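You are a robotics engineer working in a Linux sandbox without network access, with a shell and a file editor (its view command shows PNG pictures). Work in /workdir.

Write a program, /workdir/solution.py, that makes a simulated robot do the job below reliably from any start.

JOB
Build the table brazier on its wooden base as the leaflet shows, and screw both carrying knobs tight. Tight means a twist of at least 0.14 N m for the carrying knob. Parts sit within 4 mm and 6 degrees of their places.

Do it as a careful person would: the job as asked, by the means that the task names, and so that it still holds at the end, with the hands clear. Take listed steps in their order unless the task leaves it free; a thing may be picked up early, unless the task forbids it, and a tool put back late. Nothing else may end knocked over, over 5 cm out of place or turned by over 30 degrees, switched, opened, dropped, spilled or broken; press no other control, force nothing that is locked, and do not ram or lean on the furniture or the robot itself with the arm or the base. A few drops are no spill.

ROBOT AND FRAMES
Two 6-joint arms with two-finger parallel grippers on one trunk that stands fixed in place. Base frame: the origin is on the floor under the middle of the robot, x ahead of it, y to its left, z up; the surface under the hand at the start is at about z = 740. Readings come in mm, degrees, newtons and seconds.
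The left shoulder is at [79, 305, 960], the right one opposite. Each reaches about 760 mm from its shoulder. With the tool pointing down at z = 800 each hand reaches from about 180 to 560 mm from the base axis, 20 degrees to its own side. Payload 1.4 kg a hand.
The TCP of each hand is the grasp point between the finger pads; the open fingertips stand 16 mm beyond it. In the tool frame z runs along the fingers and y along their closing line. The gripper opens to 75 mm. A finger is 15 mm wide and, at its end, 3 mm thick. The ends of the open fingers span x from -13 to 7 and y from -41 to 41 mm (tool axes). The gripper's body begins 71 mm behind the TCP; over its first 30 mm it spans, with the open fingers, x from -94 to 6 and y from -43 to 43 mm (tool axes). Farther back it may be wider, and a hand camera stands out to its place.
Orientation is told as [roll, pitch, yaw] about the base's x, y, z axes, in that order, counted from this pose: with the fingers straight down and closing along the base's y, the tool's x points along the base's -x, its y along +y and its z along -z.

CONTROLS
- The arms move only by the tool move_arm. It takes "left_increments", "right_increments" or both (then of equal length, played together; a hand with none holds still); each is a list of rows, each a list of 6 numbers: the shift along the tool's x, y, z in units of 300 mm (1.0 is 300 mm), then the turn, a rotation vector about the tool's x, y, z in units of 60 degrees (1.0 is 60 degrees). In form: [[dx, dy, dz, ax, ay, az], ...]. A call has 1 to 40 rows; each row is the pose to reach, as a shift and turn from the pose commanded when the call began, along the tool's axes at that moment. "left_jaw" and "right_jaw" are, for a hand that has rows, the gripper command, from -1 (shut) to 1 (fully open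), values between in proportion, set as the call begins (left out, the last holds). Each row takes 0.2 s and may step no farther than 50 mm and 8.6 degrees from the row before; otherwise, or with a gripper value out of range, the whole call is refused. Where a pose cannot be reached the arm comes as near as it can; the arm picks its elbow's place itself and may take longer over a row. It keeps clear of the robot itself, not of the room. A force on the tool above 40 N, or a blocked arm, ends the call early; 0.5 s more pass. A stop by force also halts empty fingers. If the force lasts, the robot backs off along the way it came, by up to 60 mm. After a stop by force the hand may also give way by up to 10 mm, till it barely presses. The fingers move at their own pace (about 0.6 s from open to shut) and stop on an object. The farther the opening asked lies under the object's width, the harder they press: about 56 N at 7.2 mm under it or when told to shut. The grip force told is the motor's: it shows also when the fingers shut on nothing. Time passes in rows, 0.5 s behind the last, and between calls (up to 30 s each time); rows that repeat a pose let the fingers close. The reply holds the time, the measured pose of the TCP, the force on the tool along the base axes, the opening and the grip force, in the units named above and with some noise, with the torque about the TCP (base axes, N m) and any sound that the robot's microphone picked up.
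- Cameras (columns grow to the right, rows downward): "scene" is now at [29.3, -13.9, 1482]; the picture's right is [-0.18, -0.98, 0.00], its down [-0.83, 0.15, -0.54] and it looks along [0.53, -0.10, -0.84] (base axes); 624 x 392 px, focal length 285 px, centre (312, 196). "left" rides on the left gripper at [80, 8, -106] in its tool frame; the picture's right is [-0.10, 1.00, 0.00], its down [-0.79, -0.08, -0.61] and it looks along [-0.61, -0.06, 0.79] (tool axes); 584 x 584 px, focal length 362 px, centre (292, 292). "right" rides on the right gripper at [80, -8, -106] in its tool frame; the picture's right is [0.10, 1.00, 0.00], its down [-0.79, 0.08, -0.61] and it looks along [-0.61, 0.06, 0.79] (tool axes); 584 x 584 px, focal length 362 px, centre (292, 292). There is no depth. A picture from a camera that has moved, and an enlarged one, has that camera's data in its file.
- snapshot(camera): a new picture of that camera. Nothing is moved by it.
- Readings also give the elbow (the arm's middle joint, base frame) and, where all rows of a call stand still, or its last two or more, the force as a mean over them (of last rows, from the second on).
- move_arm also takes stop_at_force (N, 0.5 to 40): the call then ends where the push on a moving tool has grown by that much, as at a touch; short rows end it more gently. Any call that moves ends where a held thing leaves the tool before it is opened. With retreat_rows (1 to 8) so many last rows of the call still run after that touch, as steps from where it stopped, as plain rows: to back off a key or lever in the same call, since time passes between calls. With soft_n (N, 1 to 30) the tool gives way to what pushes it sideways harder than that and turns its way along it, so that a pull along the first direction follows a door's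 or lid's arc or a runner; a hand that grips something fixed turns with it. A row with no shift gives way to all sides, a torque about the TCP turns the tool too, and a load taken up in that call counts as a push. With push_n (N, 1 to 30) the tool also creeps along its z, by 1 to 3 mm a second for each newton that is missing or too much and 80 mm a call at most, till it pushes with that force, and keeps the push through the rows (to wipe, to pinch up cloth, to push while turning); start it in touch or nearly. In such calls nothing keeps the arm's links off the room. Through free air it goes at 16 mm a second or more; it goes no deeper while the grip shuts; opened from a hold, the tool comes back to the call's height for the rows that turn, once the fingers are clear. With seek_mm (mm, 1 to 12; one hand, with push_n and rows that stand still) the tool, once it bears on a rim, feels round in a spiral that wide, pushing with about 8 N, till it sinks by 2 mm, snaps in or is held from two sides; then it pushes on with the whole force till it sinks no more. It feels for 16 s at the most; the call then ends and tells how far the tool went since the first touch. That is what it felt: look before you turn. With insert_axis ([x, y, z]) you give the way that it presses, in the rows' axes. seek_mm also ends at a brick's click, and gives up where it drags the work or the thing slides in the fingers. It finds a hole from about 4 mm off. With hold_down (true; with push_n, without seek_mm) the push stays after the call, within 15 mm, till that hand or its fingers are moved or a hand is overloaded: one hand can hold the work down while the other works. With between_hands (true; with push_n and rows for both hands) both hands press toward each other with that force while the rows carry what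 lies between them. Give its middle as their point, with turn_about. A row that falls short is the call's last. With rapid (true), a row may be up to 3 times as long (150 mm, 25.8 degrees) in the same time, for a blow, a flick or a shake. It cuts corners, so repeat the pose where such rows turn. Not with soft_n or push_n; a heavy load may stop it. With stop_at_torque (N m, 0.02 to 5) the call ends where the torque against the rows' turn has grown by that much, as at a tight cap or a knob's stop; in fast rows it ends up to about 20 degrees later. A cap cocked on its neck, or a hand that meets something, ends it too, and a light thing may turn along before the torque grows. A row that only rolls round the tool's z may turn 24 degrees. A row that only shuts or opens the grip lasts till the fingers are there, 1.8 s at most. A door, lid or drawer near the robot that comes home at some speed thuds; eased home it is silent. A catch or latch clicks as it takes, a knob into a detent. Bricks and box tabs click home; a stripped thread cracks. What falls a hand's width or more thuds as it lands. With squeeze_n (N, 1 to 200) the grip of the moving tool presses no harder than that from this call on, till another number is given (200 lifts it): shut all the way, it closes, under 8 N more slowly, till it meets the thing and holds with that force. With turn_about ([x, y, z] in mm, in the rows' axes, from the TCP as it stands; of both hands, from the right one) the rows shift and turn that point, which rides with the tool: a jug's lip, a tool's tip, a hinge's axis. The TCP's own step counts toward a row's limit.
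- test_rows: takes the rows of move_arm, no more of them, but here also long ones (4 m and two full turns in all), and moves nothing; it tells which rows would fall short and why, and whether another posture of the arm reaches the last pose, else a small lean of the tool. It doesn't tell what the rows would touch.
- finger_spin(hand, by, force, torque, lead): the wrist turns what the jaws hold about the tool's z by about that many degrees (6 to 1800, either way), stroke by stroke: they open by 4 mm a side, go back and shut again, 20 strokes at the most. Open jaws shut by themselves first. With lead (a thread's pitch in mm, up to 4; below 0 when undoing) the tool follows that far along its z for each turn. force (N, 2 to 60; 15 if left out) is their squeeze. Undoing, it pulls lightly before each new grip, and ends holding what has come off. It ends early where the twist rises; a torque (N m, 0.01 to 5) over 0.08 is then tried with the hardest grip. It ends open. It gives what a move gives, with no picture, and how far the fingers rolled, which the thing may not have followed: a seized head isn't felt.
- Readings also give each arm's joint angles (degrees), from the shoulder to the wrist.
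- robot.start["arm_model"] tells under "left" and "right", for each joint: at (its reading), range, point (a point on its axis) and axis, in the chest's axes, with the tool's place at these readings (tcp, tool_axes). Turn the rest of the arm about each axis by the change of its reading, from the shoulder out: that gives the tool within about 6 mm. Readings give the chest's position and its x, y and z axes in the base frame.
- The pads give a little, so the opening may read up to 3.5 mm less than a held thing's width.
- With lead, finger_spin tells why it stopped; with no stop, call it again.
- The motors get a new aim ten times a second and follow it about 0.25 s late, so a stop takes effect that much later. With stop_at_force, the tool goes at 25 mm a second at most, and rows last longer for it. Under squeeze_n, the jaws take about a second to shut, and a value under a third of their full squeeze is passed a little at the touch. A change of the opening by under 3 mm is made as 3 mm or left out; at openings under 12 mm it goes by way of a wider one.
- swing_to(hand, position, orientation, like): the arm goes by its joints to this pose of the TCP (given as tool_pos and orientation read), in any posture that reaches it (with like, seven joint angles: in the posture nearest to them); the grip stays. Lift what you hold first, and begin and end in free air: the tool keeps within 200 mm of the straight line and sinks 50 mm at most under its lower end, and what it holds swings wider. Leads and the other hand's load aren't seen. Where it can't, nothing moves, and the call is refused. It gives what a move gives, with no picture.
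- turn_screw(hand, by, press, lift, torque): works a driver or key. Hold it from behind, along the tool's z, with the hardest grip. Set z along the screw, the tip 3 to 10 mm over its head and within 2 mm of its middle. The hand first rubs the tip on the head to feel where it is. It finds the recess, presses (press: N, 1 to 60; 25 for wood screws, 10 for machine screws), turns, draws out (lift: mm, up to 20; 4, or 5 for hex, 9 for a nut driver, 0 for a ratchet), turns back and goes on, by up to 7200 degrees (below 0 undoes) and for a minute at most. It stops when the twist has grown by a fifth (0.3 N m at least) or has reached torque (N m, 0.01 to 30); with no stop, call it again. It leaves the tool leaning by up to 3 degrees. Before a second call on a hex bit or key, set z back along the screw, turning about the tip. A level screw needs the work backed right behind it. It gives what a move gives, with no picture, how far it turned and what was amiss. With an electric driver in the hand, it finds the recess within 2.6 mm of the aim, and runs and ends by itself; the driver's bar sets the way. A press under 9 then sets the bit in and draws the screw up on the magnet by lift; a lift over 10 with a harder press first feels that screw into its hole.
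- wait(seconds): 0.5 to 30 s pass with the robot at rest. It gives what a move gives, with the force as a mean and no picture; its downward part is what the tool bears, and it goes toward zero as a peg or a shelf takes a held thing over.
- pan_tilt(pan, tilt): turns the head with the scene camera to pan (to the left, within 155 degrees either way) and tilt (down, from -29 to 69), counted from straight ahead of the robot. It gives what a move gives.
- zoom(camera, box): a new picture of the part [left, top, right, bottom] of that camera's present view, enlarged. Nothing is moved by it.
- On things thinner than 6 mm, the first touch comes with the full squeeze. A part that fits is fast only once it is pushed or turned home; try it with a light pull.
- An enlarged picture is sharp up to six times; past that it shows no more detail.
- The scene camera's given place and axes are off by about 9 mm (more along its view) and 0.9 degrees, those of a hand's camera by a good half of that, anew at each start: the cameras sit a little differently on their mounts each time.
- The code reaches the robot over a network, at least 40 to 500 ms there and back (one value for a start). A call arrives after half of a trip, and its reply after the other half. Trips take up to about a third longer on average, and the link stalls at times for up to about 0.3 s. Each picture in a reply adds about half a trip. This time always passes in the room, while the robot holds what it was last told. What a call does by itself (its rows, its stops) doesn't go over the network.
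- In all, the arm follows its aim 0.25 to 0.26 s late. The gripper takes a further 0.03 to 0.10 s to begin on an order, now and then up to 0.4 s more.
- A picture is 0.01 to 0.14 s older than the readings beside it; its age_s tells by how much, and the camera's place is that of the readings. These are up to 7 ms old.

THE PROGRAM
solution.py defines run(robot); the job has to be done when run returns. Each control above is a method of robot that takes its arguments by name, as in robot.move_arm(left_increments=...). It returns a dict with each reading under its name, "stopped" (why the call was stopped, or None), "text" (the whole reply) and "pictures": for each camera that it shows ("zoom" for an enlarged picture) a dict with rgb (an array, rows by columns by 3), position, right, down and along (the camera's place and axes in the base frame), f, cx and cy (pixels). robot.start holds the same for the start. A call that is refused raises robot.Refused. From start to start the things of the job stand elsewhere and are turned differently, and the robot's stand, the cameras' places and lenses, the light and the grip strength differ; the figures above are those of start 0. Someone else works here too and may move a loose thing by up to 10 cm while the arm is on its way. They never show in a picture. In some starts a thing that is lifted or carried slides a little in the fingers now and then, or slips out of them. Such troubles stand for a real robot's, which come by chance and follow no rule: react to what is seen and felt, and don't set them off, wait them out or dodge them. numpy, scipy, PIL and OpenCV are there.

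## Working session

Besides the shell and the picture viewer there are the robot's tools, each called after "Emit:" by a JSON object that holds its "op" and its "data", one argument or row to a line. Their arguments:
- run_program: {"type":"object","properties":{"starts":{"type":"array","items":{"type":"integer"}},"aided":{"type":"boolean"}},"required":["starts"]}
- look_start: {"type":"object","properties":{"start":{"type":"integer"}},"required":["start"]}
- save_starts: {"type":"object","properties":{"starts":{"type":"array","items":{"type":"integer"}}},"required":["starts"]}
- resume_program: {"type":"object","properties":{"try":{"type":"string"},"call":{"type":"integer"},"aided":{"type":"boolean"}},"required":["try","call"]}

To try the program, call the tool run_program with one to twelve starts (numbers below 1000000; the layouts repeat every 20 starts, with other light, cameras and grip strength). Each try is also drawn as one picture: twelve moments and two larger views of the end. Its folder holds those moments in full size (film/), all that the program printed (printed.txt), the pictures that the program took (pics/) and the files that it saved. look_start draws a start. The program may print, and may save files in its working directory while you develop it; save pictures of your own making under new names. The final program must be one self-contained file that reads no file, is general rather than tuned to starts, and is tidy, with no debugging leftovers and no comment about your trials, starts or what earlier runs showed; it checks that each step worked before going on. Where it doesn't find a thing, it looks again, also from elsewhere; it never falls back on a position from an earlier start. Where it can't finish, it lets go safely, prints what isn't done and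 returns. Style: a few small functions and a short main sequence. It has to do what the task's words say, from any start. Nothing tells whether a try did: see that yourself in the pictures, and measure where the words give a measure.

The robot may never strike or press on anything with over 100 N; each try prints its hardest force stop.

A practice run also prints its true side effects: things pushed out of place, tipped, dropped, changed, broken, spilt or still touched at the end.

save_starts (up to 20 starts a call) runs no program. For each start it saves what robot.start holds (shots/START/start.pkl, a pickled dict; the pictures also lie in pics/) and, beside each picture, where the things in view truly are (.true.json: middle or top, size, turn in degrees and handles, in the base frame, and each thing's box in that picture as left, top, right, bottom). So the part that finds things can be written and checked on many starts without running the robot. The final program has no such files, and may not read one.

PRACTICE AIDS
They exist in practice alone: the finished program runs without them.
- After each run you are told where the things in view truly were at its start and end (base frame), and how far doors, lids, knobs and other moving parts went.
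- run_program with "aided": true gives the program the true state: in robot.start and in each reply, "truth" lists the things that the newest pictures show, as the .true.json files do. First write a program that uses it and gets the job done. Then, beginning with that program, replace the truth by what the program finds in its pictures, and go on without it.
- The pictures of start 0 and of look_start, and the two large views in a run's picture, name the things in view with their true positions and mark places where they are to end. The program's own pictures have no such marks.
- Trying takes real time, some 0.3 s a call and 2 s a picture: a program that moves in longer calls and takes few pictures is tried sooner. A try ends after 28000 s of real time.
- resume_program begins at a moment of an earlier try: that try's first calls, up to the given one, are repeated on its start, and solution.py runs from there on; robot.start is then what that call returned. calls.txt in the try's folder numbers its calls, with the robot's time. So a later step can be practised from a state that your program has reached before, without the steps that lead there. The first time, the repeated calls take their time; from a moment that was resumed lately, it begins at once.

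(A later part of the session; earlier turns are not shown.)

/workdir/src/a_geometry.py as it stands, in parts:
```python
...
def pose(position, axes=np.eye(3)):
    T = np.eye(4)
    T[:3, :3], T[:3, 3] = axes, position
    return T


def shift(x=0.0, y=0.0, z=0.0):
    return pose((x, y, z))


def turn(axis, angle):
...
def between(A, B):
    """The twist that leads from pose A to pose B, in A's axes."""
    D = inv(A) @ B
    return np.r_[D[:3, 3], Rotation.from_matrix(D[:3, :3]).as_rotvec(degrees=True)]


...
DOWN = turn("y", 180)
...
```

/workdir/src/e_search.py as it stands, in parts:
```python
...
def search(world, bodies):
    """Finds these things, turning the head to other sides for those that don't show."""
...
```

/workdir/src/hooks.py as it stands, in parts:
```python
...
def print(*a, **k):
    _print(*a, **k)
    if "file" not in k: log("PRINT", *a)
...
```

Emit:
{"op": "run_program", "data": {
  "starts": [0],
  "aided": true
}}

```text
start 0: the program ran to its end; ended at 21 s after 18 calls; force stops 0; side effects: none; picture: runs/035_start0/film.png
truly, at the start (base frame, mm): brazier base middle [600.0, -98.0, 763.0], turned -90.0 degrees; firebrick middle [359.0, 195.0, 751.0], turned 103.0 degrees; firebrick middle [422.0, 33.0, 751.0], turned 20.0 degrees; firebrick middle [402.0, -349.0, 751.0], turned 135.0 degrees; firebrick middle [403.0, -480.0, 751.0], turned -89.0 degrees; notched end plate middle [462.0, 288.0, 792.0], turned -114.0 degrees; side plate middle [546.0, 251.0, 781.0], turned -114.0 degrees; notched end plate middle [504.0, 270.0, 792.0], turned -114.0 degrees; side plate middle [588.0, 232.0, 781.0], turned -114.0 degrees; grill bar middle [494.0, -474.0, 767.0], turned -92.0 degrees; grill bar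 middle [534.0, -476.0, 767.0], turned -92.0 degrees; grill bar middle [574.0, -477.0, 767.0], turned -92.0 degrees; grill bar middle [614.0, -478.0, 767.0], turned -92.0 degrees; grill bar middle [654.0, -480.0, 767.0], turned -92.0 degrees; grill bar middle [694.0, -481.0, 767.0], turned -92.0 degrees; carrying knob middle [423.0, -143.0, 758.0], turned -22.0 degrees
truly, at the end (base frame, mm): brazier base middle [600.0, -98.0, 763.0], turned -90.0 degrees; firebrick middle [359.0, 195.0, 751.0], turned 103.0 degrees; firebrick middle [422.0, 33.0, 751.0], turned 20.0 degrees; firebrick middle [402.0, -349.0, 751.0], turned 135.0 degrees; firebrick middle [403.0, -480.0, 751.0], turned -89.0 degrees; notched end plate middle [462.0, 288.0, 792.0], turned -114.0 degrees; side plate middle [546.0, 251.0, 781.0], turned -114.0 degrees; notched end plate middle [504.0, 270.0, 792.0], turned -114.0 degrees; side plate middle [588.0, 232.0, 781.0], turned -114.0 degrees; grill bar middle [494.0, -474.0, 767.0], turned -92.0 degrees; grill bar middle [534.0, -476.0, 767.0], turned -92.0 degrees; grill bar middle [574.0, -477.0, 767.0], turned -92.0 degrees; grill bar middle [614.0, -478.0, 767.0], turned -92.0 degrees; grill bar middle [654.0, -480.0, 767.0], turned -92.0 degrees; grill bar middle [694.0, -481.0, 767.0], turned -92.0 degrees; carrying knob middle [423.0, -143.0, 758.0], turned -22.0 degrees
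fwd200 [462.0, 385.5, 956.6] [0.1, -0.1, 0.0] None ['left hand out of reach, approached as far as the arm can: row 5 (row 5: joint 4 at its end (1 is at the shoulder); short by 42.0 mm and 0.0 degrees)']
zero [462.2, 385.5, 957.3] [0.1, -0.2, 0.0] None []
out+back [464.8, 385.6, 956.5] [0.2, -0.5, 0.0] None ['left hand out of reach, approached as far as the arm can: row 1 (row 1: joint 4 at its end (1 is at the shoulder); short by 39.0 mm and 0.0 degrees)']
zero [464.7, 385.4, 956.6] [0.2, -0.4, 0.0] None []
out160 [466.2, 385.2, 955.9] [0.2, -0.5, 0.0] None ['left hand out of reach, approached as far as the arm can: row 1 (row 1: joint 4 at its end (1 is at the shoulder); short by 39.0 mm and 0.0 degrees)']
zero [466.2, 385.2, 955.5] [0.1, -0.4, -0.1] None []
zero [466.2, 385.2, 955.5] [0.1, -0.4, -0.1] None []
back160 [305.0, 382.4, 948.8] [0.2, 0.0, 0.1] None []
up150 [303.3, 382.5, 1033.4] [0.3, -0.6, 0.2] None ['left hand out of reach, approached as far as the arm can: row 3 (row 3: joint 4 at its end (1 is at the shoulder); short by 35.0 mm and 0.0 degrees)']
up150 [303.4, 382.5, 1033.5] [0.4, -0.6, 0.1] None ['left hand out of reach, approached as far as the arm can: row 1 (row 1: joint 4 at its end (1 is at the shoulder); short by 39.0 mm and 0.0 degrees)']
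zero [303.4, 382.5, 1033.5] [0.4, -0.6, 0.1] None []
down150 [305.2, 383.3, 888.4] [0.4, -0.9, 0.0] None []
swing 15.4 [398.6, 381.4, 950.3] [0.1, -0.1, 0.1] []
zero [399.5, 381.8, 950.8] [0.1, -0.4, 0.0] None []
fwd40 [439.3, 382.4, 949.6] [0.1, -0.3, 0.1] None []
swing 18.5 [400.7, 378.7, 948.8] [0.0, 0.2, 0.1] []
zero [400.4, 378.7, 948.6] [0.0, 0.3, 0.2] None []
fwd40 [439.8, 382.9, 950.8] [0.1, -0.2, 0.2] None []
```

```bash
cd /workdir; grep -n "> find True\|table_edges\|pick  \|set_down\|slide\|TROUBLE" runs/034_start63/log.txt | head -30 | cut -c1-110; sed -n 595,604p runs/034_start63/log.txt | cut -c1-120
```

```text
12:[21 20]   -> find True [501.  15. 740. -93.]
15:[22 20]   -> find True [ 525.  368.  740. -110.]
18:[23 20]   -> find True [ 450. -315.  740.  -84.]
21:[24 20]   -> find True [313. 114. 740. -21.]
24:[25 20]   -> find True [ 269.  -96.  740. -104.]
27:[26 20]   -> find True [358. 360. 740. -98.]
30:[27 20]   -> find True [ 268. -279.  740. -104.]
35:[28 20]   -> find True [300.  34. 740.  -0.]
56:[37 34]   -> find True [220.  39. 740.   0.]
57:[37 34] table_edges 
58:[37 34]   -> table_edges [ 190. -621.  744.]
72:[55 111] pick  left firebrick 0 [0. 0. 0. 0.]
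79:[67 130] set_down  left [265. 379. 740.  90.]
83:[76 145] pick  right firebrick 0 [  0.   0.   0. 180.]
90:[89 170] set_down  right [ 275. -431.  740.  -90.]
94:[98 185] pick  right carrying knob 0 [ 0.  0.  0. -0.]
101:[110 206] set_down  right [ 365. -511.  740.    0.]
105:[119 221] slide  base  
114:[143 263]   -> slide [361.  30. 740. -86.]
117:[143 263] pick  left firebrick 0 [ 0.  0.  0. -0.]
138:[172 315] pick  left firebrick 0 [0. 0. 0. 0.]
171:[218 384] pick  right firebrick 0 [ 0.  0.  0. -0.]
192:[253 440] pick  right firebrick 0 [ 0.  0.  0. -0.]
213:[284 495] pick  left end plate -16 [  0.   0.   0. 180.]
236:[318 550] pick  left end plate 0 [  0.   0.   0. 180.]
259:[350 597] pick  left side plate -8 [  0.   0.   0. 180.]
283:[391 657] pick  left side plate 8 [ 0.  0.  0. -0.]
306:[432 718] pick  right grill bar -16 [0. 0. 0. 0.]
329:[461 774] pick  right grill bar -8 [ 0.  0.  0. -0.]
352:[491 827] pick  right grill bar 0 [0. 0. 0. 0.]
[723 1179]    fit 253 n=1 share 0.66 w 168 d [-0.  -0.1 -0.1  0.   0.  -0. ] sd [0.5 0.2 0.4 0.1 0.2 0.1] 0.2s
[723 1179]    fit 254 n=1 share 0.59 w 168 d [ 0.  -0.1 -0.1  0.  -0.  -0. ] sd [0.5 0.2 0.4 0.1 0.2 0.1] 0.2s
[723 1179]   -> crooked_bars 0 [[-0.5, 2.0, 1.5, 0.1, 2.1, -0.5], [0.1, 0.5, 0.9, 0.7, 0.9, 0.4], [-0.1, -0.3, -0.3, -0.
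[723 1179] CHECKPOINT carrying knob 723
[723 1179] mount  carrying knob
[723 1179] pick  left carrying knob 0 [   0.    0.    0. -165.]
[726 1192]    fit 255 n=2 share 0.59 w 220 d [ 1.9 -1.1  1.5 -0.1  0.  -0.1] sd [0.4 0.2 0.8 0.4 0.4 2.7] 0.3s
[727 1193] TEXT left hand out of reach, approached as far as the arm can: row 3 (row 3: the arm would meet the robot's b
[728 1193]    fit 256 n=2 share 0.47 w 226 d [-0.5  0.4  1.4 -0.   0.   0.3] sd [0.4 0.2 0.7 0.4 0.4 2.4] 0.4s
[728 1193]   TROUBLE in pick the carrying knob is not where it was expected
```

View /workdir/runs/034_start63/film.png

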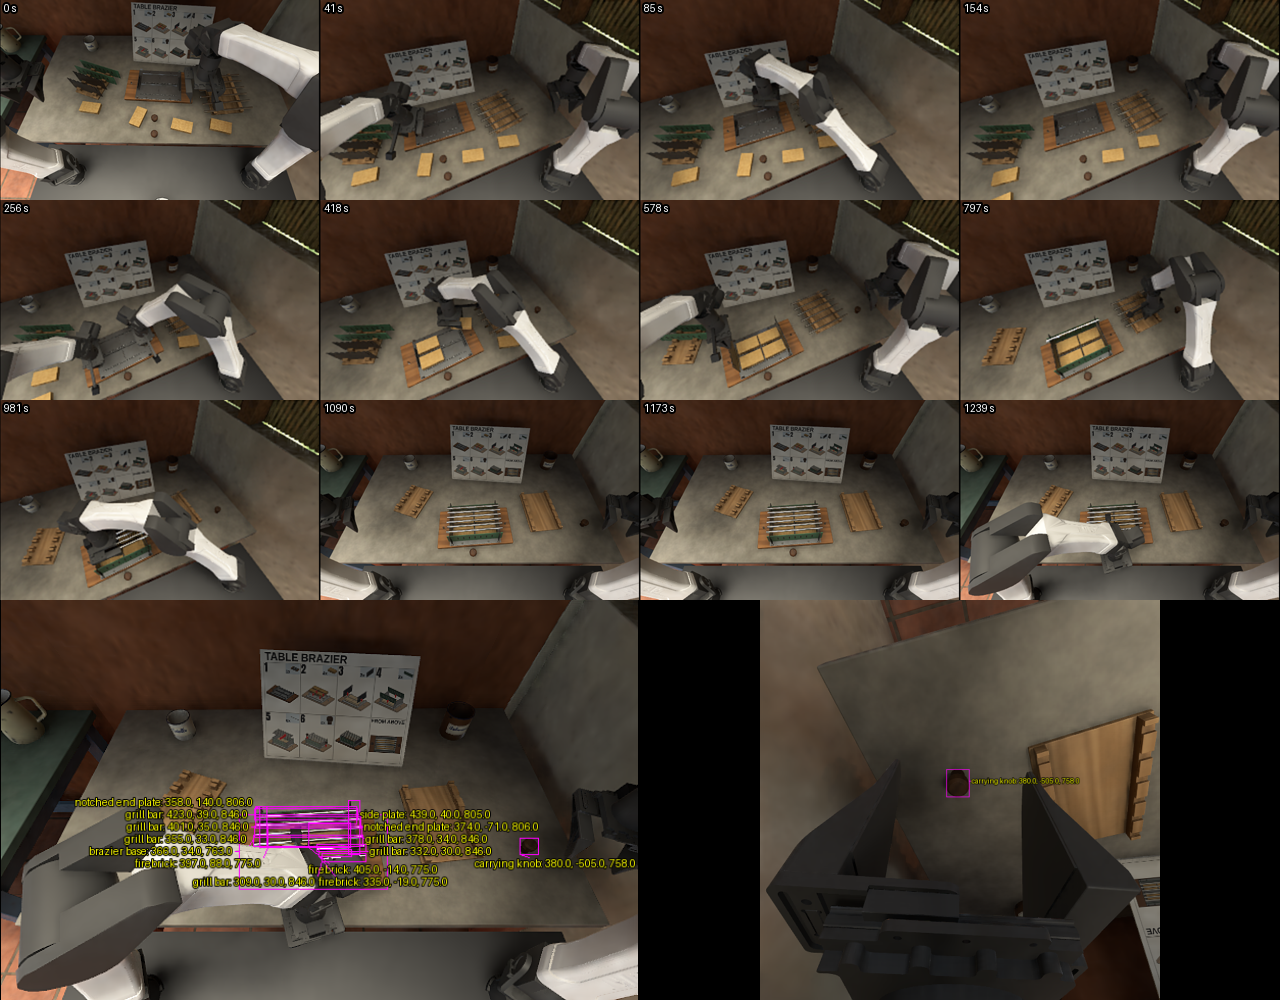

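```bash
cd /workdir; cat src/a_geometry.py > solution.py; cat >> solution.py <<'E'
import re
def run(robot):
    r = robot.start
    axes = Rotation.from_euler("xyz", r["left_orientation"], degrees=True).as_matrix()
    now = pose(r["left_tool_pos"], axes) @ DOWN
    first = True
    for z, tilt in ((776, 0), (850, 0), (800, 20)):
      for y in (160, 80, 0, -80):
        out = []
        for yaw in (-170, -140, -110, -80, -50, -20, 10, 40):
            rows = [(between(now, shift(x, y, z) @ turn("z", yaw) @ DOWN @ turn("y", -tilt)) / (300, 300, 300, 60, 60, 60)).tolist() for x in range(320, 130, -10)]
            try: t = robot.test_rows(left_increments=rows)["text"]
            except robot.Refused as e: t = str(e)
            if first and "body" in t: print(t[:700]); first = False
            m = re.search(r"row (\d+): (the arm would meet)", t); o = re.search(r"row (\d+): (\w+ \w+)", t)
            out.append(str(330 - 10 * int(m.group(1))) if m else "ok" if not o else o.group(2).replace("joint ", "j") + "@" + str(330 - 10 * int(o.group(1))))
        print(z, tilt, y, out)
E
```

```text
(no output)
```

Emit:
{"op": "run_program", "data": {
  "starts": [0],
  "aided": true
}}

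```text
start 0: the program ran to its end; ended at 18 s after 96 calls; force stops 0; side effects: none; picture: runs/036_start0/film.png
truly, at the start (base frame, mm): brazier base middle [600.0, -98.0, 763.0], turned -90.0 degrees; firebrick middle [359.0, 195.0, 751.0], turned 103.0 degrees; firebrick middle [422.0, 33.0, 751.0], turned 20.0 degrees; firebrick middle [402.0, -349.0, 751.0], turned 135.0 degrees; firebrick middle [403.0, -480.0, 751.0], turned -89.0 degrees; notched end plate middle [462.0, 288.0, 792.0], turned -114.0 degrees; side plate middle [546.0, 251.0, 781.0], turned -114.0 degrees; notched end plate middle [504.0, 270.0, 792.0], turned -114.0 degrees; side plate middle [588.0, 232.0, 781.0], turned -114.0 degrees; grill bar middle [494.0, -474.0, 767.0], turned -92.0 degrees; grill bar middle [534.0, -476.0, 767.0], turned -92.0 degrees; grill bar middle [574.0, -477.0, 767.0], turned -92.0 degrees; grill bar middle [614.0, -478.0, 767.0], turned -92.0 degrees; grill bar middle [654.0, -480.0, 767.0], turned -92.0 degrees; grill bar middle [694.0, -481.0, 767.0], turned -92.0 degrees; carrying knob middle [423.0, -143.0, 758.0], turned -22.0 degrees
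truly, at the end (base frame, mm): brazier base middle [600.0, -98.0, 763.0], turned -90.0 degrees; firebrick middle [359.0, 195.0, 751.0], turned 103.0 degrees; firebrick middle [422.0, 33.0, 751.0], turned 20.0 degrees; firebrick middle [402.0, -349.0, 751.0], turned 135.0 degrees; firebrick middle [403.0, -480.0, 751.0], turned -89.0 degrees; notched end plate middle [462.0, 288.0, 792.0], turned -114.0 degrees; side plate middle [546.0, 251.0, 781.0], turned -114.0 degrees; notched end plate middle [504.0, 270.0, 792.0], turned -114.0 degrees; side plate middle [588.0, 232.0, 781.0], turned -114.0 degrees; grill bar middle [494.0, -474.0, 767.0], turned -92.0 degrees; grill bar middle [534.0, -476.0, 767.0], turned -92.0 degrees; grill bar middle [574.0, -477.0, 767.0], turned -92.0 degrees; grill bar middle [614.0, -478.0, 767.0], turned -92.0 degrees; grill bar middle [654.0, -480.0, 767.0], turned -92.0 degrees; grill bar middle [694.0, -481.0, 767.0], turned -92.0 degrees; carrying knob middle [423.0, -143.0, 758.0], turned -22.0 degrees
left hand would fall short: row 6, 7, 8, 9, 10, 11, 12, 13, 14, 15, 16, 17, 18, 19 (row 6: the arm would meet the robot's body; short by 6.0 mm and 0.0 degrees; no clear posture reaches the last pose from here)
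776 0 160 ['j6@320', '270', '250', '220', '210', '180', '170', '200']
776 0 80 ['j6@320', '270', '250', '220', '210', '180', '170', '200']
776 0 0 ['260', '270', '250', '220', '210', '180', '170', '200']
776 0 -80 ['260', '270', '250', '220', '210', '180', '170', '200']
850 0 160 ['j6@320', '200', '210', '200', '190', '180', '170', '190']
850 0 80 ['j6@320', '200', '210', '200', '190', '180', '170', '190']
850 0 0 ['190', '200', '210', '200', '190', '180', '170', '190']
850 0 -80 ['190', '200', '210', '200', '190', '180', '170', '190']
800 20 160 ['j6@320', '220', '220', '220', '220', '210', '190', '220']
800 20 80 ['j6@320', '220', '220', '220', '220', '200', '190', '210']
800 20 0 ['j6@320', '220', '220', '220', '220', '200', '190', '210']
800 20 -80 ['210', '220', '220', '220', '220', '200', '190', '220']
```

```bash
cd /workdir; for s in 52 53 55 57 65 66 67 68 69 70; do echo "== $s"; grep "> crooked_bars" runs/034_start$s/log.txt | sed -E 's/.*crooked_bars ([0-9]) \[\[([^]]*)\].*/\1: \2/' | tr '\n' '|'; echo; done; for s in 55 65 67 69; do echo "== $s"; grep -B400 -m1 "PRINT Setback" runs/034_start$s/log.txt | grep "\] pick\|\] insert\|set_down" | tail -2 | cut -c1-90;  grep -A200 -m1 "PRINT Setback" runs/034_start$s/log.txt | grep "> find_\|turn_up" | head -3 | cut -c1-110; done; grep "slide" runs/034_start55/log.txt | cut -c1-100
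```

```text
== 52
3: -0.7, -0.1, 0.4, -2.5, -2.9, -2.7|1: -0.4, 0.4, 0.7, 2.7, 2.1, 1.8|1: -0.5, 0.4, 0.6, -2.4, 2.4, 1.0|1: -0.6, 0.0, 0.4, -1.9, 2.5, 2.0|1: -0.6, 0.8, 0.3, -2.4, 0.8, 2.5|1: -0.6, 0.7, 0.4, -2.4, 0.9, 1.2|0: -0.5, 0.5, 0.5, 1.2, 0.5, 0.9|0: -0.4, 0.5, 0.6, 1.5, 0.6, 1.0|
== 53
1: 1.2, 0.2, 2.6, 0.2, 0.3, 0.2|0: 1.2, 0.2, 1.9, 0.4, 0.6, 0.3|0: 0.7, 0.2, 1.9, 0.6, 0.5, 0.4|
== 55
1: -0.1, 2.7, 0.2, -0.7, 1.1, -0.4|0: 0.4, 0.6, 0.2, -0.7, 1.3, -0.5|0: 0.1, 0.5, 0.5, -0.6, 1.0, -0.3|0: 0.6, 0.4, 0.5, -0.4, 0.9, -0.4|
== 57
1: -0.4, -0.7, 0.0, -0.6, 3.9, 1.8|1: -0.6, -1.0, 0.1, -0.9, -1.3, 3.1|0: -0.4, -1.1, 0.3, -1.0, -1.3, 0.4|0: -0.2, -0.8, 0.1, -0.9, -1.0, 0.4|
== 65
0: 0.6, 1.3, 2.1, -1.9, 1.2, -1.6|0: 1.0, 1.3, 2.2, -1.9, 1.4, -1.4|
== 66
2: -0.0, -0.1, -0.6, -0.1, 2.6, 2.6|0: -0.0, -0.1, -0.6, -0.0, 1.2, 1.9|0: 0.0, -0.3, -1.1, -0.2, 1.5, 1.8|
== 67
2: -1.4, 0.2, 2.4, -3.8, -1.4, -1.7|1: -1.2, 0.4, -0.0, -4.5, -1.5, -2.4|0: -1.1, 0.4, -0.1, 2.2, -1.4, -1.9|0: -1.0, 0.5, -0.1, 2.7, -1.3, -2.4|
== 68
4: 2.4, 0.8, 3.0, 1.7, 3.9, 2.8|0: 0.3, 0.9, -0.9, 2.0, 1.6, 1.2|0: 0.2, 0.8, -0.9, 2.0, 1.9, 1.4|
== 69
3: 1.8, 2.4, 1.2, 0.3, 2.6, 2.5|0: 1.5, 0.1, 1.4, 0.4, 0.3, 1.3|0: 1.9, 0.1, 1.3, 0.4, 0.1, 1.3|
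== 70
4: 1.4, 2.6, 0.9, 2.5, 3.1, 3.7|1: 0.9, -1.8, 0.8, -1.3, -2.9, 0.2|0: 0.9, -1.8, 0.8, -1.3, 1.4, 0.3|0: 1.4, -1.8, 1.1, -1.3, 1.4, 0.3|
== 55
[649 1145] insert  right base [  0.  34. 106. 180.]
[666 1171] pick  left carrying knob 0 [0. 0. 0. 0.]
== 65
[498 862] pick  right grill bar 0 [0. 0. 0. 0.]
[510 885] insert  right base [  0.  12. 106. 180.]
[523 901]   -> find_seated True
== 67
[695 1226] insert  right base [  0.  12. 106. 180.]
[712 1249] pick  right grill bar 0 [0. 0. 0. 0.]
[734 1283]   -> find_seated True
== 69
[273 503] pick  left firebrick 0 [ 0.  0.  0. -0.]
[286 526] insert  left base [-51. -35.  24.   0.]
[298 542]   -> find_seated False
[299 542]   -> find_fallen True [361.1 319.9 752.4] -28 0 0
[112 230] slide  base  
[136 276]   -> slide [344. -14. 740. -97.]
```

```bash
cd /workdir; cat > dev/barerr.py <<'E'
import re,glob,sys,numpy as np
np.set_printoptions(precision=2,suppress=True,linewidth=160)
rows=[]
for f in sorted(sum((glob.glob(f'runs/{r}_*/log.txt') for r in sys.argv[1:]),[])):
    cur={}; tilt=0
    for l in open(f):
        if m:=re.search(r'\] pick +\w+ grill bar (-?\d+) \[([^]]*)\]',l): tilt=int(m[1]); bar=True; again=len(cur)==6 and 'seen' in globals() and seen==f
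        elif '] pick' in l: bar=False
        if m:=re.search(r'-> pick \S+ \[([^]]*)\]',l): off=np.array(m[1].split(),float)
        if m:=re.search(r'settle .*bias \[([^]]*)\]',l): bias=np.array(m[1].split(),float)
        if m:=re.search(r'\] lower \w+ \[[^]]*\] \[([^]]*)\]',l): flip=abs(float(m[1].split()[3]))>90
        if (m:=re.search(r'-> lower \S+ \[([^]]*)\] aim \[([^]]*)\]',l)) and bar:
            k=round((57.5-float(m[2].split()[1]))/23); s=-1 if flip else 1
            cur[k]=[s*float(m[1].split()[0]),tilt,s*bias[0],bias[2],s,again]
        if m:=re.search(r'> crooked_bars \d \[\[([^]]*)\]',l):
            seen=f; e=np.array(m[1].split(','),float)
            for k,v in cur.items():
                if v: rows.append([e[k],*v,k]); cur[k]=None
R=np.array(rows,float)
for name,r in (('first',R[R[:,6]==0]),('again',R[R[:,6]==1])):
    print(name,len(r),'err mean/sd',r[:,0].mean().round(2),r[:,0].std().round(2),'resid mean/sd',r[:,1].mean().round(2),r[:,1].std().round(2),'diff sd',(r[:,0]-r[:,1]).std().round(2))
    A=np.c_[r[:,1:6],np.ones(len(r))]; c=np.linalg.lstsq(A,r[:,0],rcond=None)[0]; print(' coef resid,tilt,biasx,biasz,flip,1',c,'left',(r[:,0]-A@c).std().round(2))
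E
python dev/barerr.py 022 034
```

```text
first 120 err mean/sd 0.89 1.68 resid mean/sd 0.07 0.86 diff sd 1.36
 coef resid,tilt,biasx,biasz,flip,1 [ 1.16  0.01  0.06  0.05 -0.52  0.52] left 1.35
again 51 err mean/sd 0.11 1.77 resid mean/sd -0.07 0.89 diff sd 1.31
 coef resid,tilt,biasx,biasz,flip,1 [ 1.38 -0.04 -0.12 -0.08  0.05 -0.05] left 1.24
```

```bash
cd /workdir; ls; ls src; wc -l src/*.py; cat src/build.sh; cat src/a_geometry.py src/b_models.py
```

```text
__pycache__
bak
dev
lg.sh
mont.py
pics
resume.py
runs
shots
solution.py
src
start0
tl.sh
tmp
a_geometry.py
b_models.py
build.sh
c_fitting.py
d_world.py
e_search.py
f_steps.py
g_build.py
hooks.py
  133 src/a_geometry.py
  156 src/b_models.py
  178 src/c_fitting.py
  306 src/d_world.py
  210 src/e_search.py
  430 src/f_steps.py
  246 src/g_build.py
  114 src/hooks.py
 1773 total
#!/bin/sh
cd /workdir/src; cat [a-g]_*.py "$@" > ../solution.py; python -m py_compile ../solution.py
"""Builds the table brazier: firebricks, end plates, side plates, grill bars, carrying knobs.

Things are found by colour in the head camera's picture and then measured by fitting a model
of their edges to the pictures. The same fits calibrate the arms and the cameras. The base and
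the racks are slid into reach where the hands cannot work on them; the racks are slid back.

Lengths are in mm, angles in degrees, poses are 4 x 4 matrices. A part's own x runs along its
length, its y across the faces that are gripped and its z upward.
"""
from contextlib import suppress
from itertools import product

import cv2
import numpy as np
from numpy.linalg import norm
from scipy.ndimage import maximum_filter1d
from scipy.spatial import ConvexHull
from scipy.spatial.transform import Rotation

TABLE = 740.0


class Trouble(Exception):
    """A step did not come out as it should."""


# ---------------------------------------------------------------- poses

def pose(position, axes=np.eye(3)):
    T = np.eye(4)
    T[:3, :3], T[:3, 3] = axes, position
    return T


def shift(x=0.0, y=0.0, z=0.0):
    return pose((x, y, z))


def turn(axis, angle):
    i, j = {"x": (1, 2), "y": (2, 0), "z": (0, 1)}[axis]
    T = np.eye(4)
    T[i, i] = T[j, j] = np.cos(np.radians(angle))
    T[j, i] = np.sin(np.radians(angle))
    T[i, j] = -T[j, i]
    return T


def inv(T):
    return pose(-T[:3, :3].T @ T[:3, 3], T[:3, :3].T)


def move(T, points):
    return np.asarray(points, float) @ T[:3, :3].T + T[:3, 3]


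def twist(x):
    """The pose of a shift x[:3] and a rotation vector x[3:]."""
    return pose(x[:3], Rotation.from_rotvec(x[3:], degrees=True).as_matrix())


def between(A, B):
    """The twist that leads from pose A to pose B, in A's axes."""
    D = inv(A) @ B
    return np.r_[D[:3, 3], Rotation.from_matrix(D[:3, :3]).as_rotvec(degrees=True)]


def steps(A, B, length, angle=7.0):
    """Poses on the straight way from A to B, without A."""
    x = between(A, B)
    n = int(max(norm(x[:3]) / length, norm(x[3:]) / angle)) + 1
    return [A @ twist(x * k / n) for k in range(1, n + 1)]


def on_table(x, y, yaw):
    return shift(x, y, TABLE) @ turn("z", yaw)


def yaw_of(T):
    return np.degrees(np.arctan2(T[1, 0], T[0, 0]))


def lean_of(T):
    return np.degrees(np.arccos(np.clip(T[2, 2], -1, 1)))


def spread(*deviations):
    return np.diag(np.square(deviations, dtype=float))


def slope(function, n):
    """Derivative at zero of a function from n numbers to a pose."""
    T = function(np.zeros(n))
    return np.array([between(T, function(e * 1e-3)) * 1e3 for e in np.eye(n)]).T


# ---------------------------------------------------------------- kinematics

DOWN = turn("y", 180)
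LINKS = np.array([264.0, 252.25, 74.0])
WRIST_TO_TCP = np.array([44.0, 0.0, 166.33])
JOINT_LOW = np.array([-135, -80, 23, -70, -80, -117])
JOINT_HIGH = np.array([135, 112, 155, 100, 80, 117])


def hub(side):
    return np.array([60.0, 300.0 * side, 960.0])


def joint_places(side, q):
    """Where the shoulder, the elbow and the two wrist joints are."""
    lean = np.radians(np.cumsum(q[1:4]))
    out, up = (np.r_[0, np.cumsum(LINKS * f(lean))] for f in (np.sin, np.cos))
    return hub(side) + move(turn("z", q[0]), np.c_[20 + out, 0 * out, up])


def forward(side, q):
    wrist = turn("z", q[0]) @ turn("y", sum(q[1:4])) @ turn("x", q[4]) @ turn("z", q[5])
    return pose(joint_places(side, q)[-1]) @ wrist @ pose(WRIST_TO_TCP)


def joints(side, T):
    """Joint angles for a tool pose; out of reach, the elbow comes out straight."""
    w = move(T, -WRIST_TO_TCP) - hub(side)
    swing = np.degrees(np.arctan2(w[1], w[0]))
    R = turn("z", -swing) @ T
    pitch = np.arctan2(R[0, 2], R[2, 2]) % (2 * np.pi)
    u, v = norm(w[:2]) - 20 - LINKS[2] * np.sin(pitch), w[2] - LINKS[2] * np.cos(pitch)
    bend = np.arccos(np.clip((u * u + v * v - LINKS[:2] @ LINKS[:2]) / (2 * LINKS[:2].prod()), -1, 1))
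    lift = np.arctan2(u, v) - np.arctan2(LINKS[1] * np.sin(bend), LINKS[0] + LINKS[1] * np.cos(bend))
    rest = [lift, bend, pitch - lift - bend, -np.arcsin(np.clip(R[1, 2], -1, 1)), np.arctan2(R[1, 0], R[1, 1])]
    return np.r_[swing, np.degrees(rest)]


# ---------------------------------------------------------------- models of the things

PLAIN, WOOD, STEEL, GREEN, DARK = (0, 0, 0), (0, 1, 0), (0, -1, 0), (0, 0, 1), (-1, 0, 0)
YELLOW, BROWN = (0, 0.9, 0.4), (-0.7, 0.7, 0)
EDGE_SAMPLE = np.dtype([(name, float, 3) for name in ("at", "along", "face1", "face2", "tint")] + [("weight", float)])


class Shape:
    """Convex solids with samples along their edges. A tint tells how a solid differs from its
    background in brightness, warmth and greenness."""

    def __init__(self, solids, planes, edges):
        self.solids, self.planes, self.edges = solids, planes, edges

    def inside(self, points, own=-1):
        return np.any([((points @ h[:, :3].T + h[:, 3]).max(1) < -1e-3) & (own != k)
                       for k, h in enumerate(self.planes)], 0)

    def hides(self, eye, points):
        hidden = np.zeros(len(points), bool)
        for h in self.planes:
            a, b = h[:, :3] @ eye + h[:, 3] + 0.15, points @ h[:, :3].T + h[:, 3] + 0.15
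            k = np.flatnonzero(~((a > 0) & (b > 0)).any(1))
            t = a / np.where(np.abs(a - b[k]) < 1e-9, 1e-9, a - b[k])
            hidden[k] |= np.where(a > 0, t, 0).max(1) < np.where(b[k] > 0, t, 1).min(1)
        return hidden

    def placed(self, T):
        edges = self.edges.copy()
        edges["at"] = move(T, edges["at"])
        for name in ("along", "face1", "face2"):
            edges[name] = edges[name] @ T[:3, :3].T
        return Shape([move(T, s) for s in self.solids], [h @ inv(T) for h in self.planes], edges)

    def untinted(self):
        edges = self.edges.copy()
        edges["tint"] = 0
        return Shape(self.solids, self.planes, edges)

    def __add__(self, other):
        return Shape(self.solids + other.solids, self.planes + other.planes, np.r_[self.edges, other.edges])


def shape_of(*groups, spacing=3.0):
    """A shape from (tint, solids) groups, without the edges where solids merge."""
    solids, planes, rows, owner = [], [], [], []
    for tint, corners in ((tint, corners) for tint, group in groups for corners in group):
        hull = ConvexHull(corners)
        for i, m in product(range(len(hull.simplices)), range(3)):
            j = hull.neighbors[i, m]
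            faces = hull.equations[[i, j], :3]
            if j > i and faces[0] @ faces[1] < 0.9999:
                a, b = corners[np.delete(hull.simplices[i], m)]
                length = norm(b - a)
                n = max(1, round(length / spacing))
                rows += [(a + (k + 0.5) / n * (b - a), (b - a) / length, *faces, tint, length / n / spacing)
                         for k in range(n)]
                owner += [len(solids)] * n
        solids.append(corners)
        planes.append(np.unique(hull.equations.round(5), axis=0))
    shape = Shape(solids, planes, np.array(rows, EDGE_SAMPLE))
    at, face1, face2, owner = shape.edges["at"], shape.edges["face1"], shape.edges["face2"], np.array(owner)
    merged = shape.inside(at + 0.1 * (face1 + face2))
    for a, b in ((face1, face2), (face2, face1)):
        beyond = b - a * (a * b).sum(1)[:, None]
        beyond = at + 0.4 * beyond / norm(beyond, axis=1)[:, None]
        merged |= shape.inside(beyond - 0.1 * a, owner) & ~shape.inside(beyond + 0.1 * a, owner)
    return Shape(solids, planes, shape.edges[~merged])


def box(xs, ys, zs):
    return np.array(list(product(xs, ys, zs)), float)


def block(x, y, bottom, top):
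    return box((-x, x), (-y, y), (bottom, top))


def lathe(*profile, n=24):
    angles = np.arange(n) * 2 * np.pi / n
    return np.array([[r * np.cos(a), r * np.sin(a), z] for r, z in profile for a in angles])


def tooth(x0, x1, root, tip, cut0, cut1, cut_height, half=1.5):
    """A piece of plate from x0 to x1 whose corners at the tip are cut off."""
    shoulder = tip - np.sign(tip - root) * cut_height
    corners = [(x0, root), (x1, root), (x1, shoulder), (x1 - cut1, tip), (x0 + cut0, tip), (x0, shoulder)]
    return np.array([[x, y, z] for x, z in corners for y in (-half, half)], float)


def mirrored(solids, xs=(1, -1), ys=(1, -1)):
    return [s * (x, y, 1) for s in solids for x in xs for y in ys]


def base_shape():
    ways = np.array([w for w in product((0, 1, 2.4), repeat=3) if w.count(1) and sum(w) < 3.5])
    corner = (170, 91, 5.6) + 5 * ways / norm(ways, axis=1)[:, None]
    board = np.vstack(mirrored([corner, corner * (1, 1, -1)])) + (0, 0, 10.6)
    holders = [tooth(108, 112, 24, 46, 2.3, 0, 4, 45), tooth(100, 104, 24, 46, 0, 2.3, 4, 45)]
    ridges = [tooth(3, 7, 24, 29, 0, 2, 4, 96)[:, [1, 0, 2]], tooth(63.2, 67.4, 24, 29, 2, 0, 4, 96)[:, [1, 0, 2]],
              box((-1, 1), (8, 62), (24, 28))]
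    lug = tooth(87, 91, 24, 38, 2.5, 0, 5, 6)[:, [1, 0, 2]] + (106, 0, 0)
    stud = lathe((4, 21.2), (4, 31.5), (3, 33.5), n=12) + (150, 0, 0)
    fittings = mirrored(holders + [stud], ys=[1]) + mirrored(ridges, xs=[1]) + mirrored([lug])
    return shape_of((WOOD, [board]), (STEEL, [block(118, 92, 21.2, 24)]), (PLAIN, fittings))


def end_plate_shape():
    teeth = [tooth(23 * k - 5.9, 23 * k + 5.9, 77, 84, 1.2, 1.2, 2.6) for k in range(-2, 3)]
    ends = mirrored([tooth(63.1, 71.8, 77, 84, 1.2, 2, 3), tooth(76.2, 86, 43.5, 84, 2, 0, 4)], ys=[1])
    return shape_of((PLAIN, [block(86, 1.5, 0, 43.5), block(71.8, 1.5, 43.5, 77)] + teeth + ends))


def side_plate_shape():
    feet = [tooth(-103.8, 103.8, 34.5, 0, 3.4, 3.4, 3.5)] + mirrored([tooth(108.2, 120, 34.5, 0, 3.4, 0, 3.5)], ys=[1])
    vents = [block(2.5, 1.9, 22, 44) + (25 * k, 0, 0) for k in range(-3, 4)]
    return shape_of((GREEN, [block(120, 1.5, 34.5, 62)] + feet), ((0, 0, -1), vents))


def bar_shape():
    return shape_of((PLAIN, [lathe((5, -120), (5, 120), n=16)[:, [2, 0, 1]]]))


def knob_shape():
    return shape_of((BROWN, [lathe((11, 0), (9, 14)), lathe((9, 14), (16, 21), (16, 32), (11.5, 37))]), spacing=1.5)


def plate_rack_shape():
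    blocks = [box((36, 60), (y + 2 * s, y + 13 * s), (10, 30)) for y in (23, 69) for s in (1, -1)]
    return shape_of((WOOD, [block(70, 92, 0, 10)]), (PLAIN, mirrored(blocks)))


def bar_rack_shape():
    return shape_of((WOOD, [block(80, 112, 0, 8)]), (PLAIN, mirrored([box((59, 75), (-112, 112), (8, 26.5))], ys=[1])))


FINGER = [(13.5, 6.7, -5.5, 2.75), (-13.7, 7.4, -25.8, 6.9), (-49.6, 8.5, -47.2, 20.5), (-64.5, 6.2, -62, 26)]
GRIPPER_BODY = box((-94, 8), (-75, 75), (-100, -60))
HAND_CAMERA = box((55, 110), (-30, 30), (-140, -88))


def finger_solids(width):
    """The fingers in the tool's frame, from their sections (z, front x, back x, thickness)."""
    cuts = [np.array([[x, width / 2 + y, z] for x, y in ((front, 0), (front, thick), (back, 0), (back, 0.8 * thick))])
            for z, front, back, thick in FINGER]
    return mirrored([np.vstack(cuts[k:k + 2]) for k in range(3)], xs=[1])


def hand_points(width):
    """Points all over the open hand, which have to stay clear of things."""
    sections = np.array([(16, 7, -7, 3), (-42, 9, -62, 20), (-53, 9, -94, 26), (-100, 9, -94, 26)])
    levels = np.vstack([np.linspace(a, b, n, endpoint=False) for a, b, n in zip(sections, sections[1:], (9, 4, 2))])
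    fingers = [box((front, (front + back) / 2, back), (width / 2, width / 2 + thick), [z]) for z, front, back, thick in levels]
    return np.vstack(mirrored(fingers, xs=[1]) + [box(range(-94, 9, 17), range(-45, 46, 15), [-66]), HAND_CAMERA])
```

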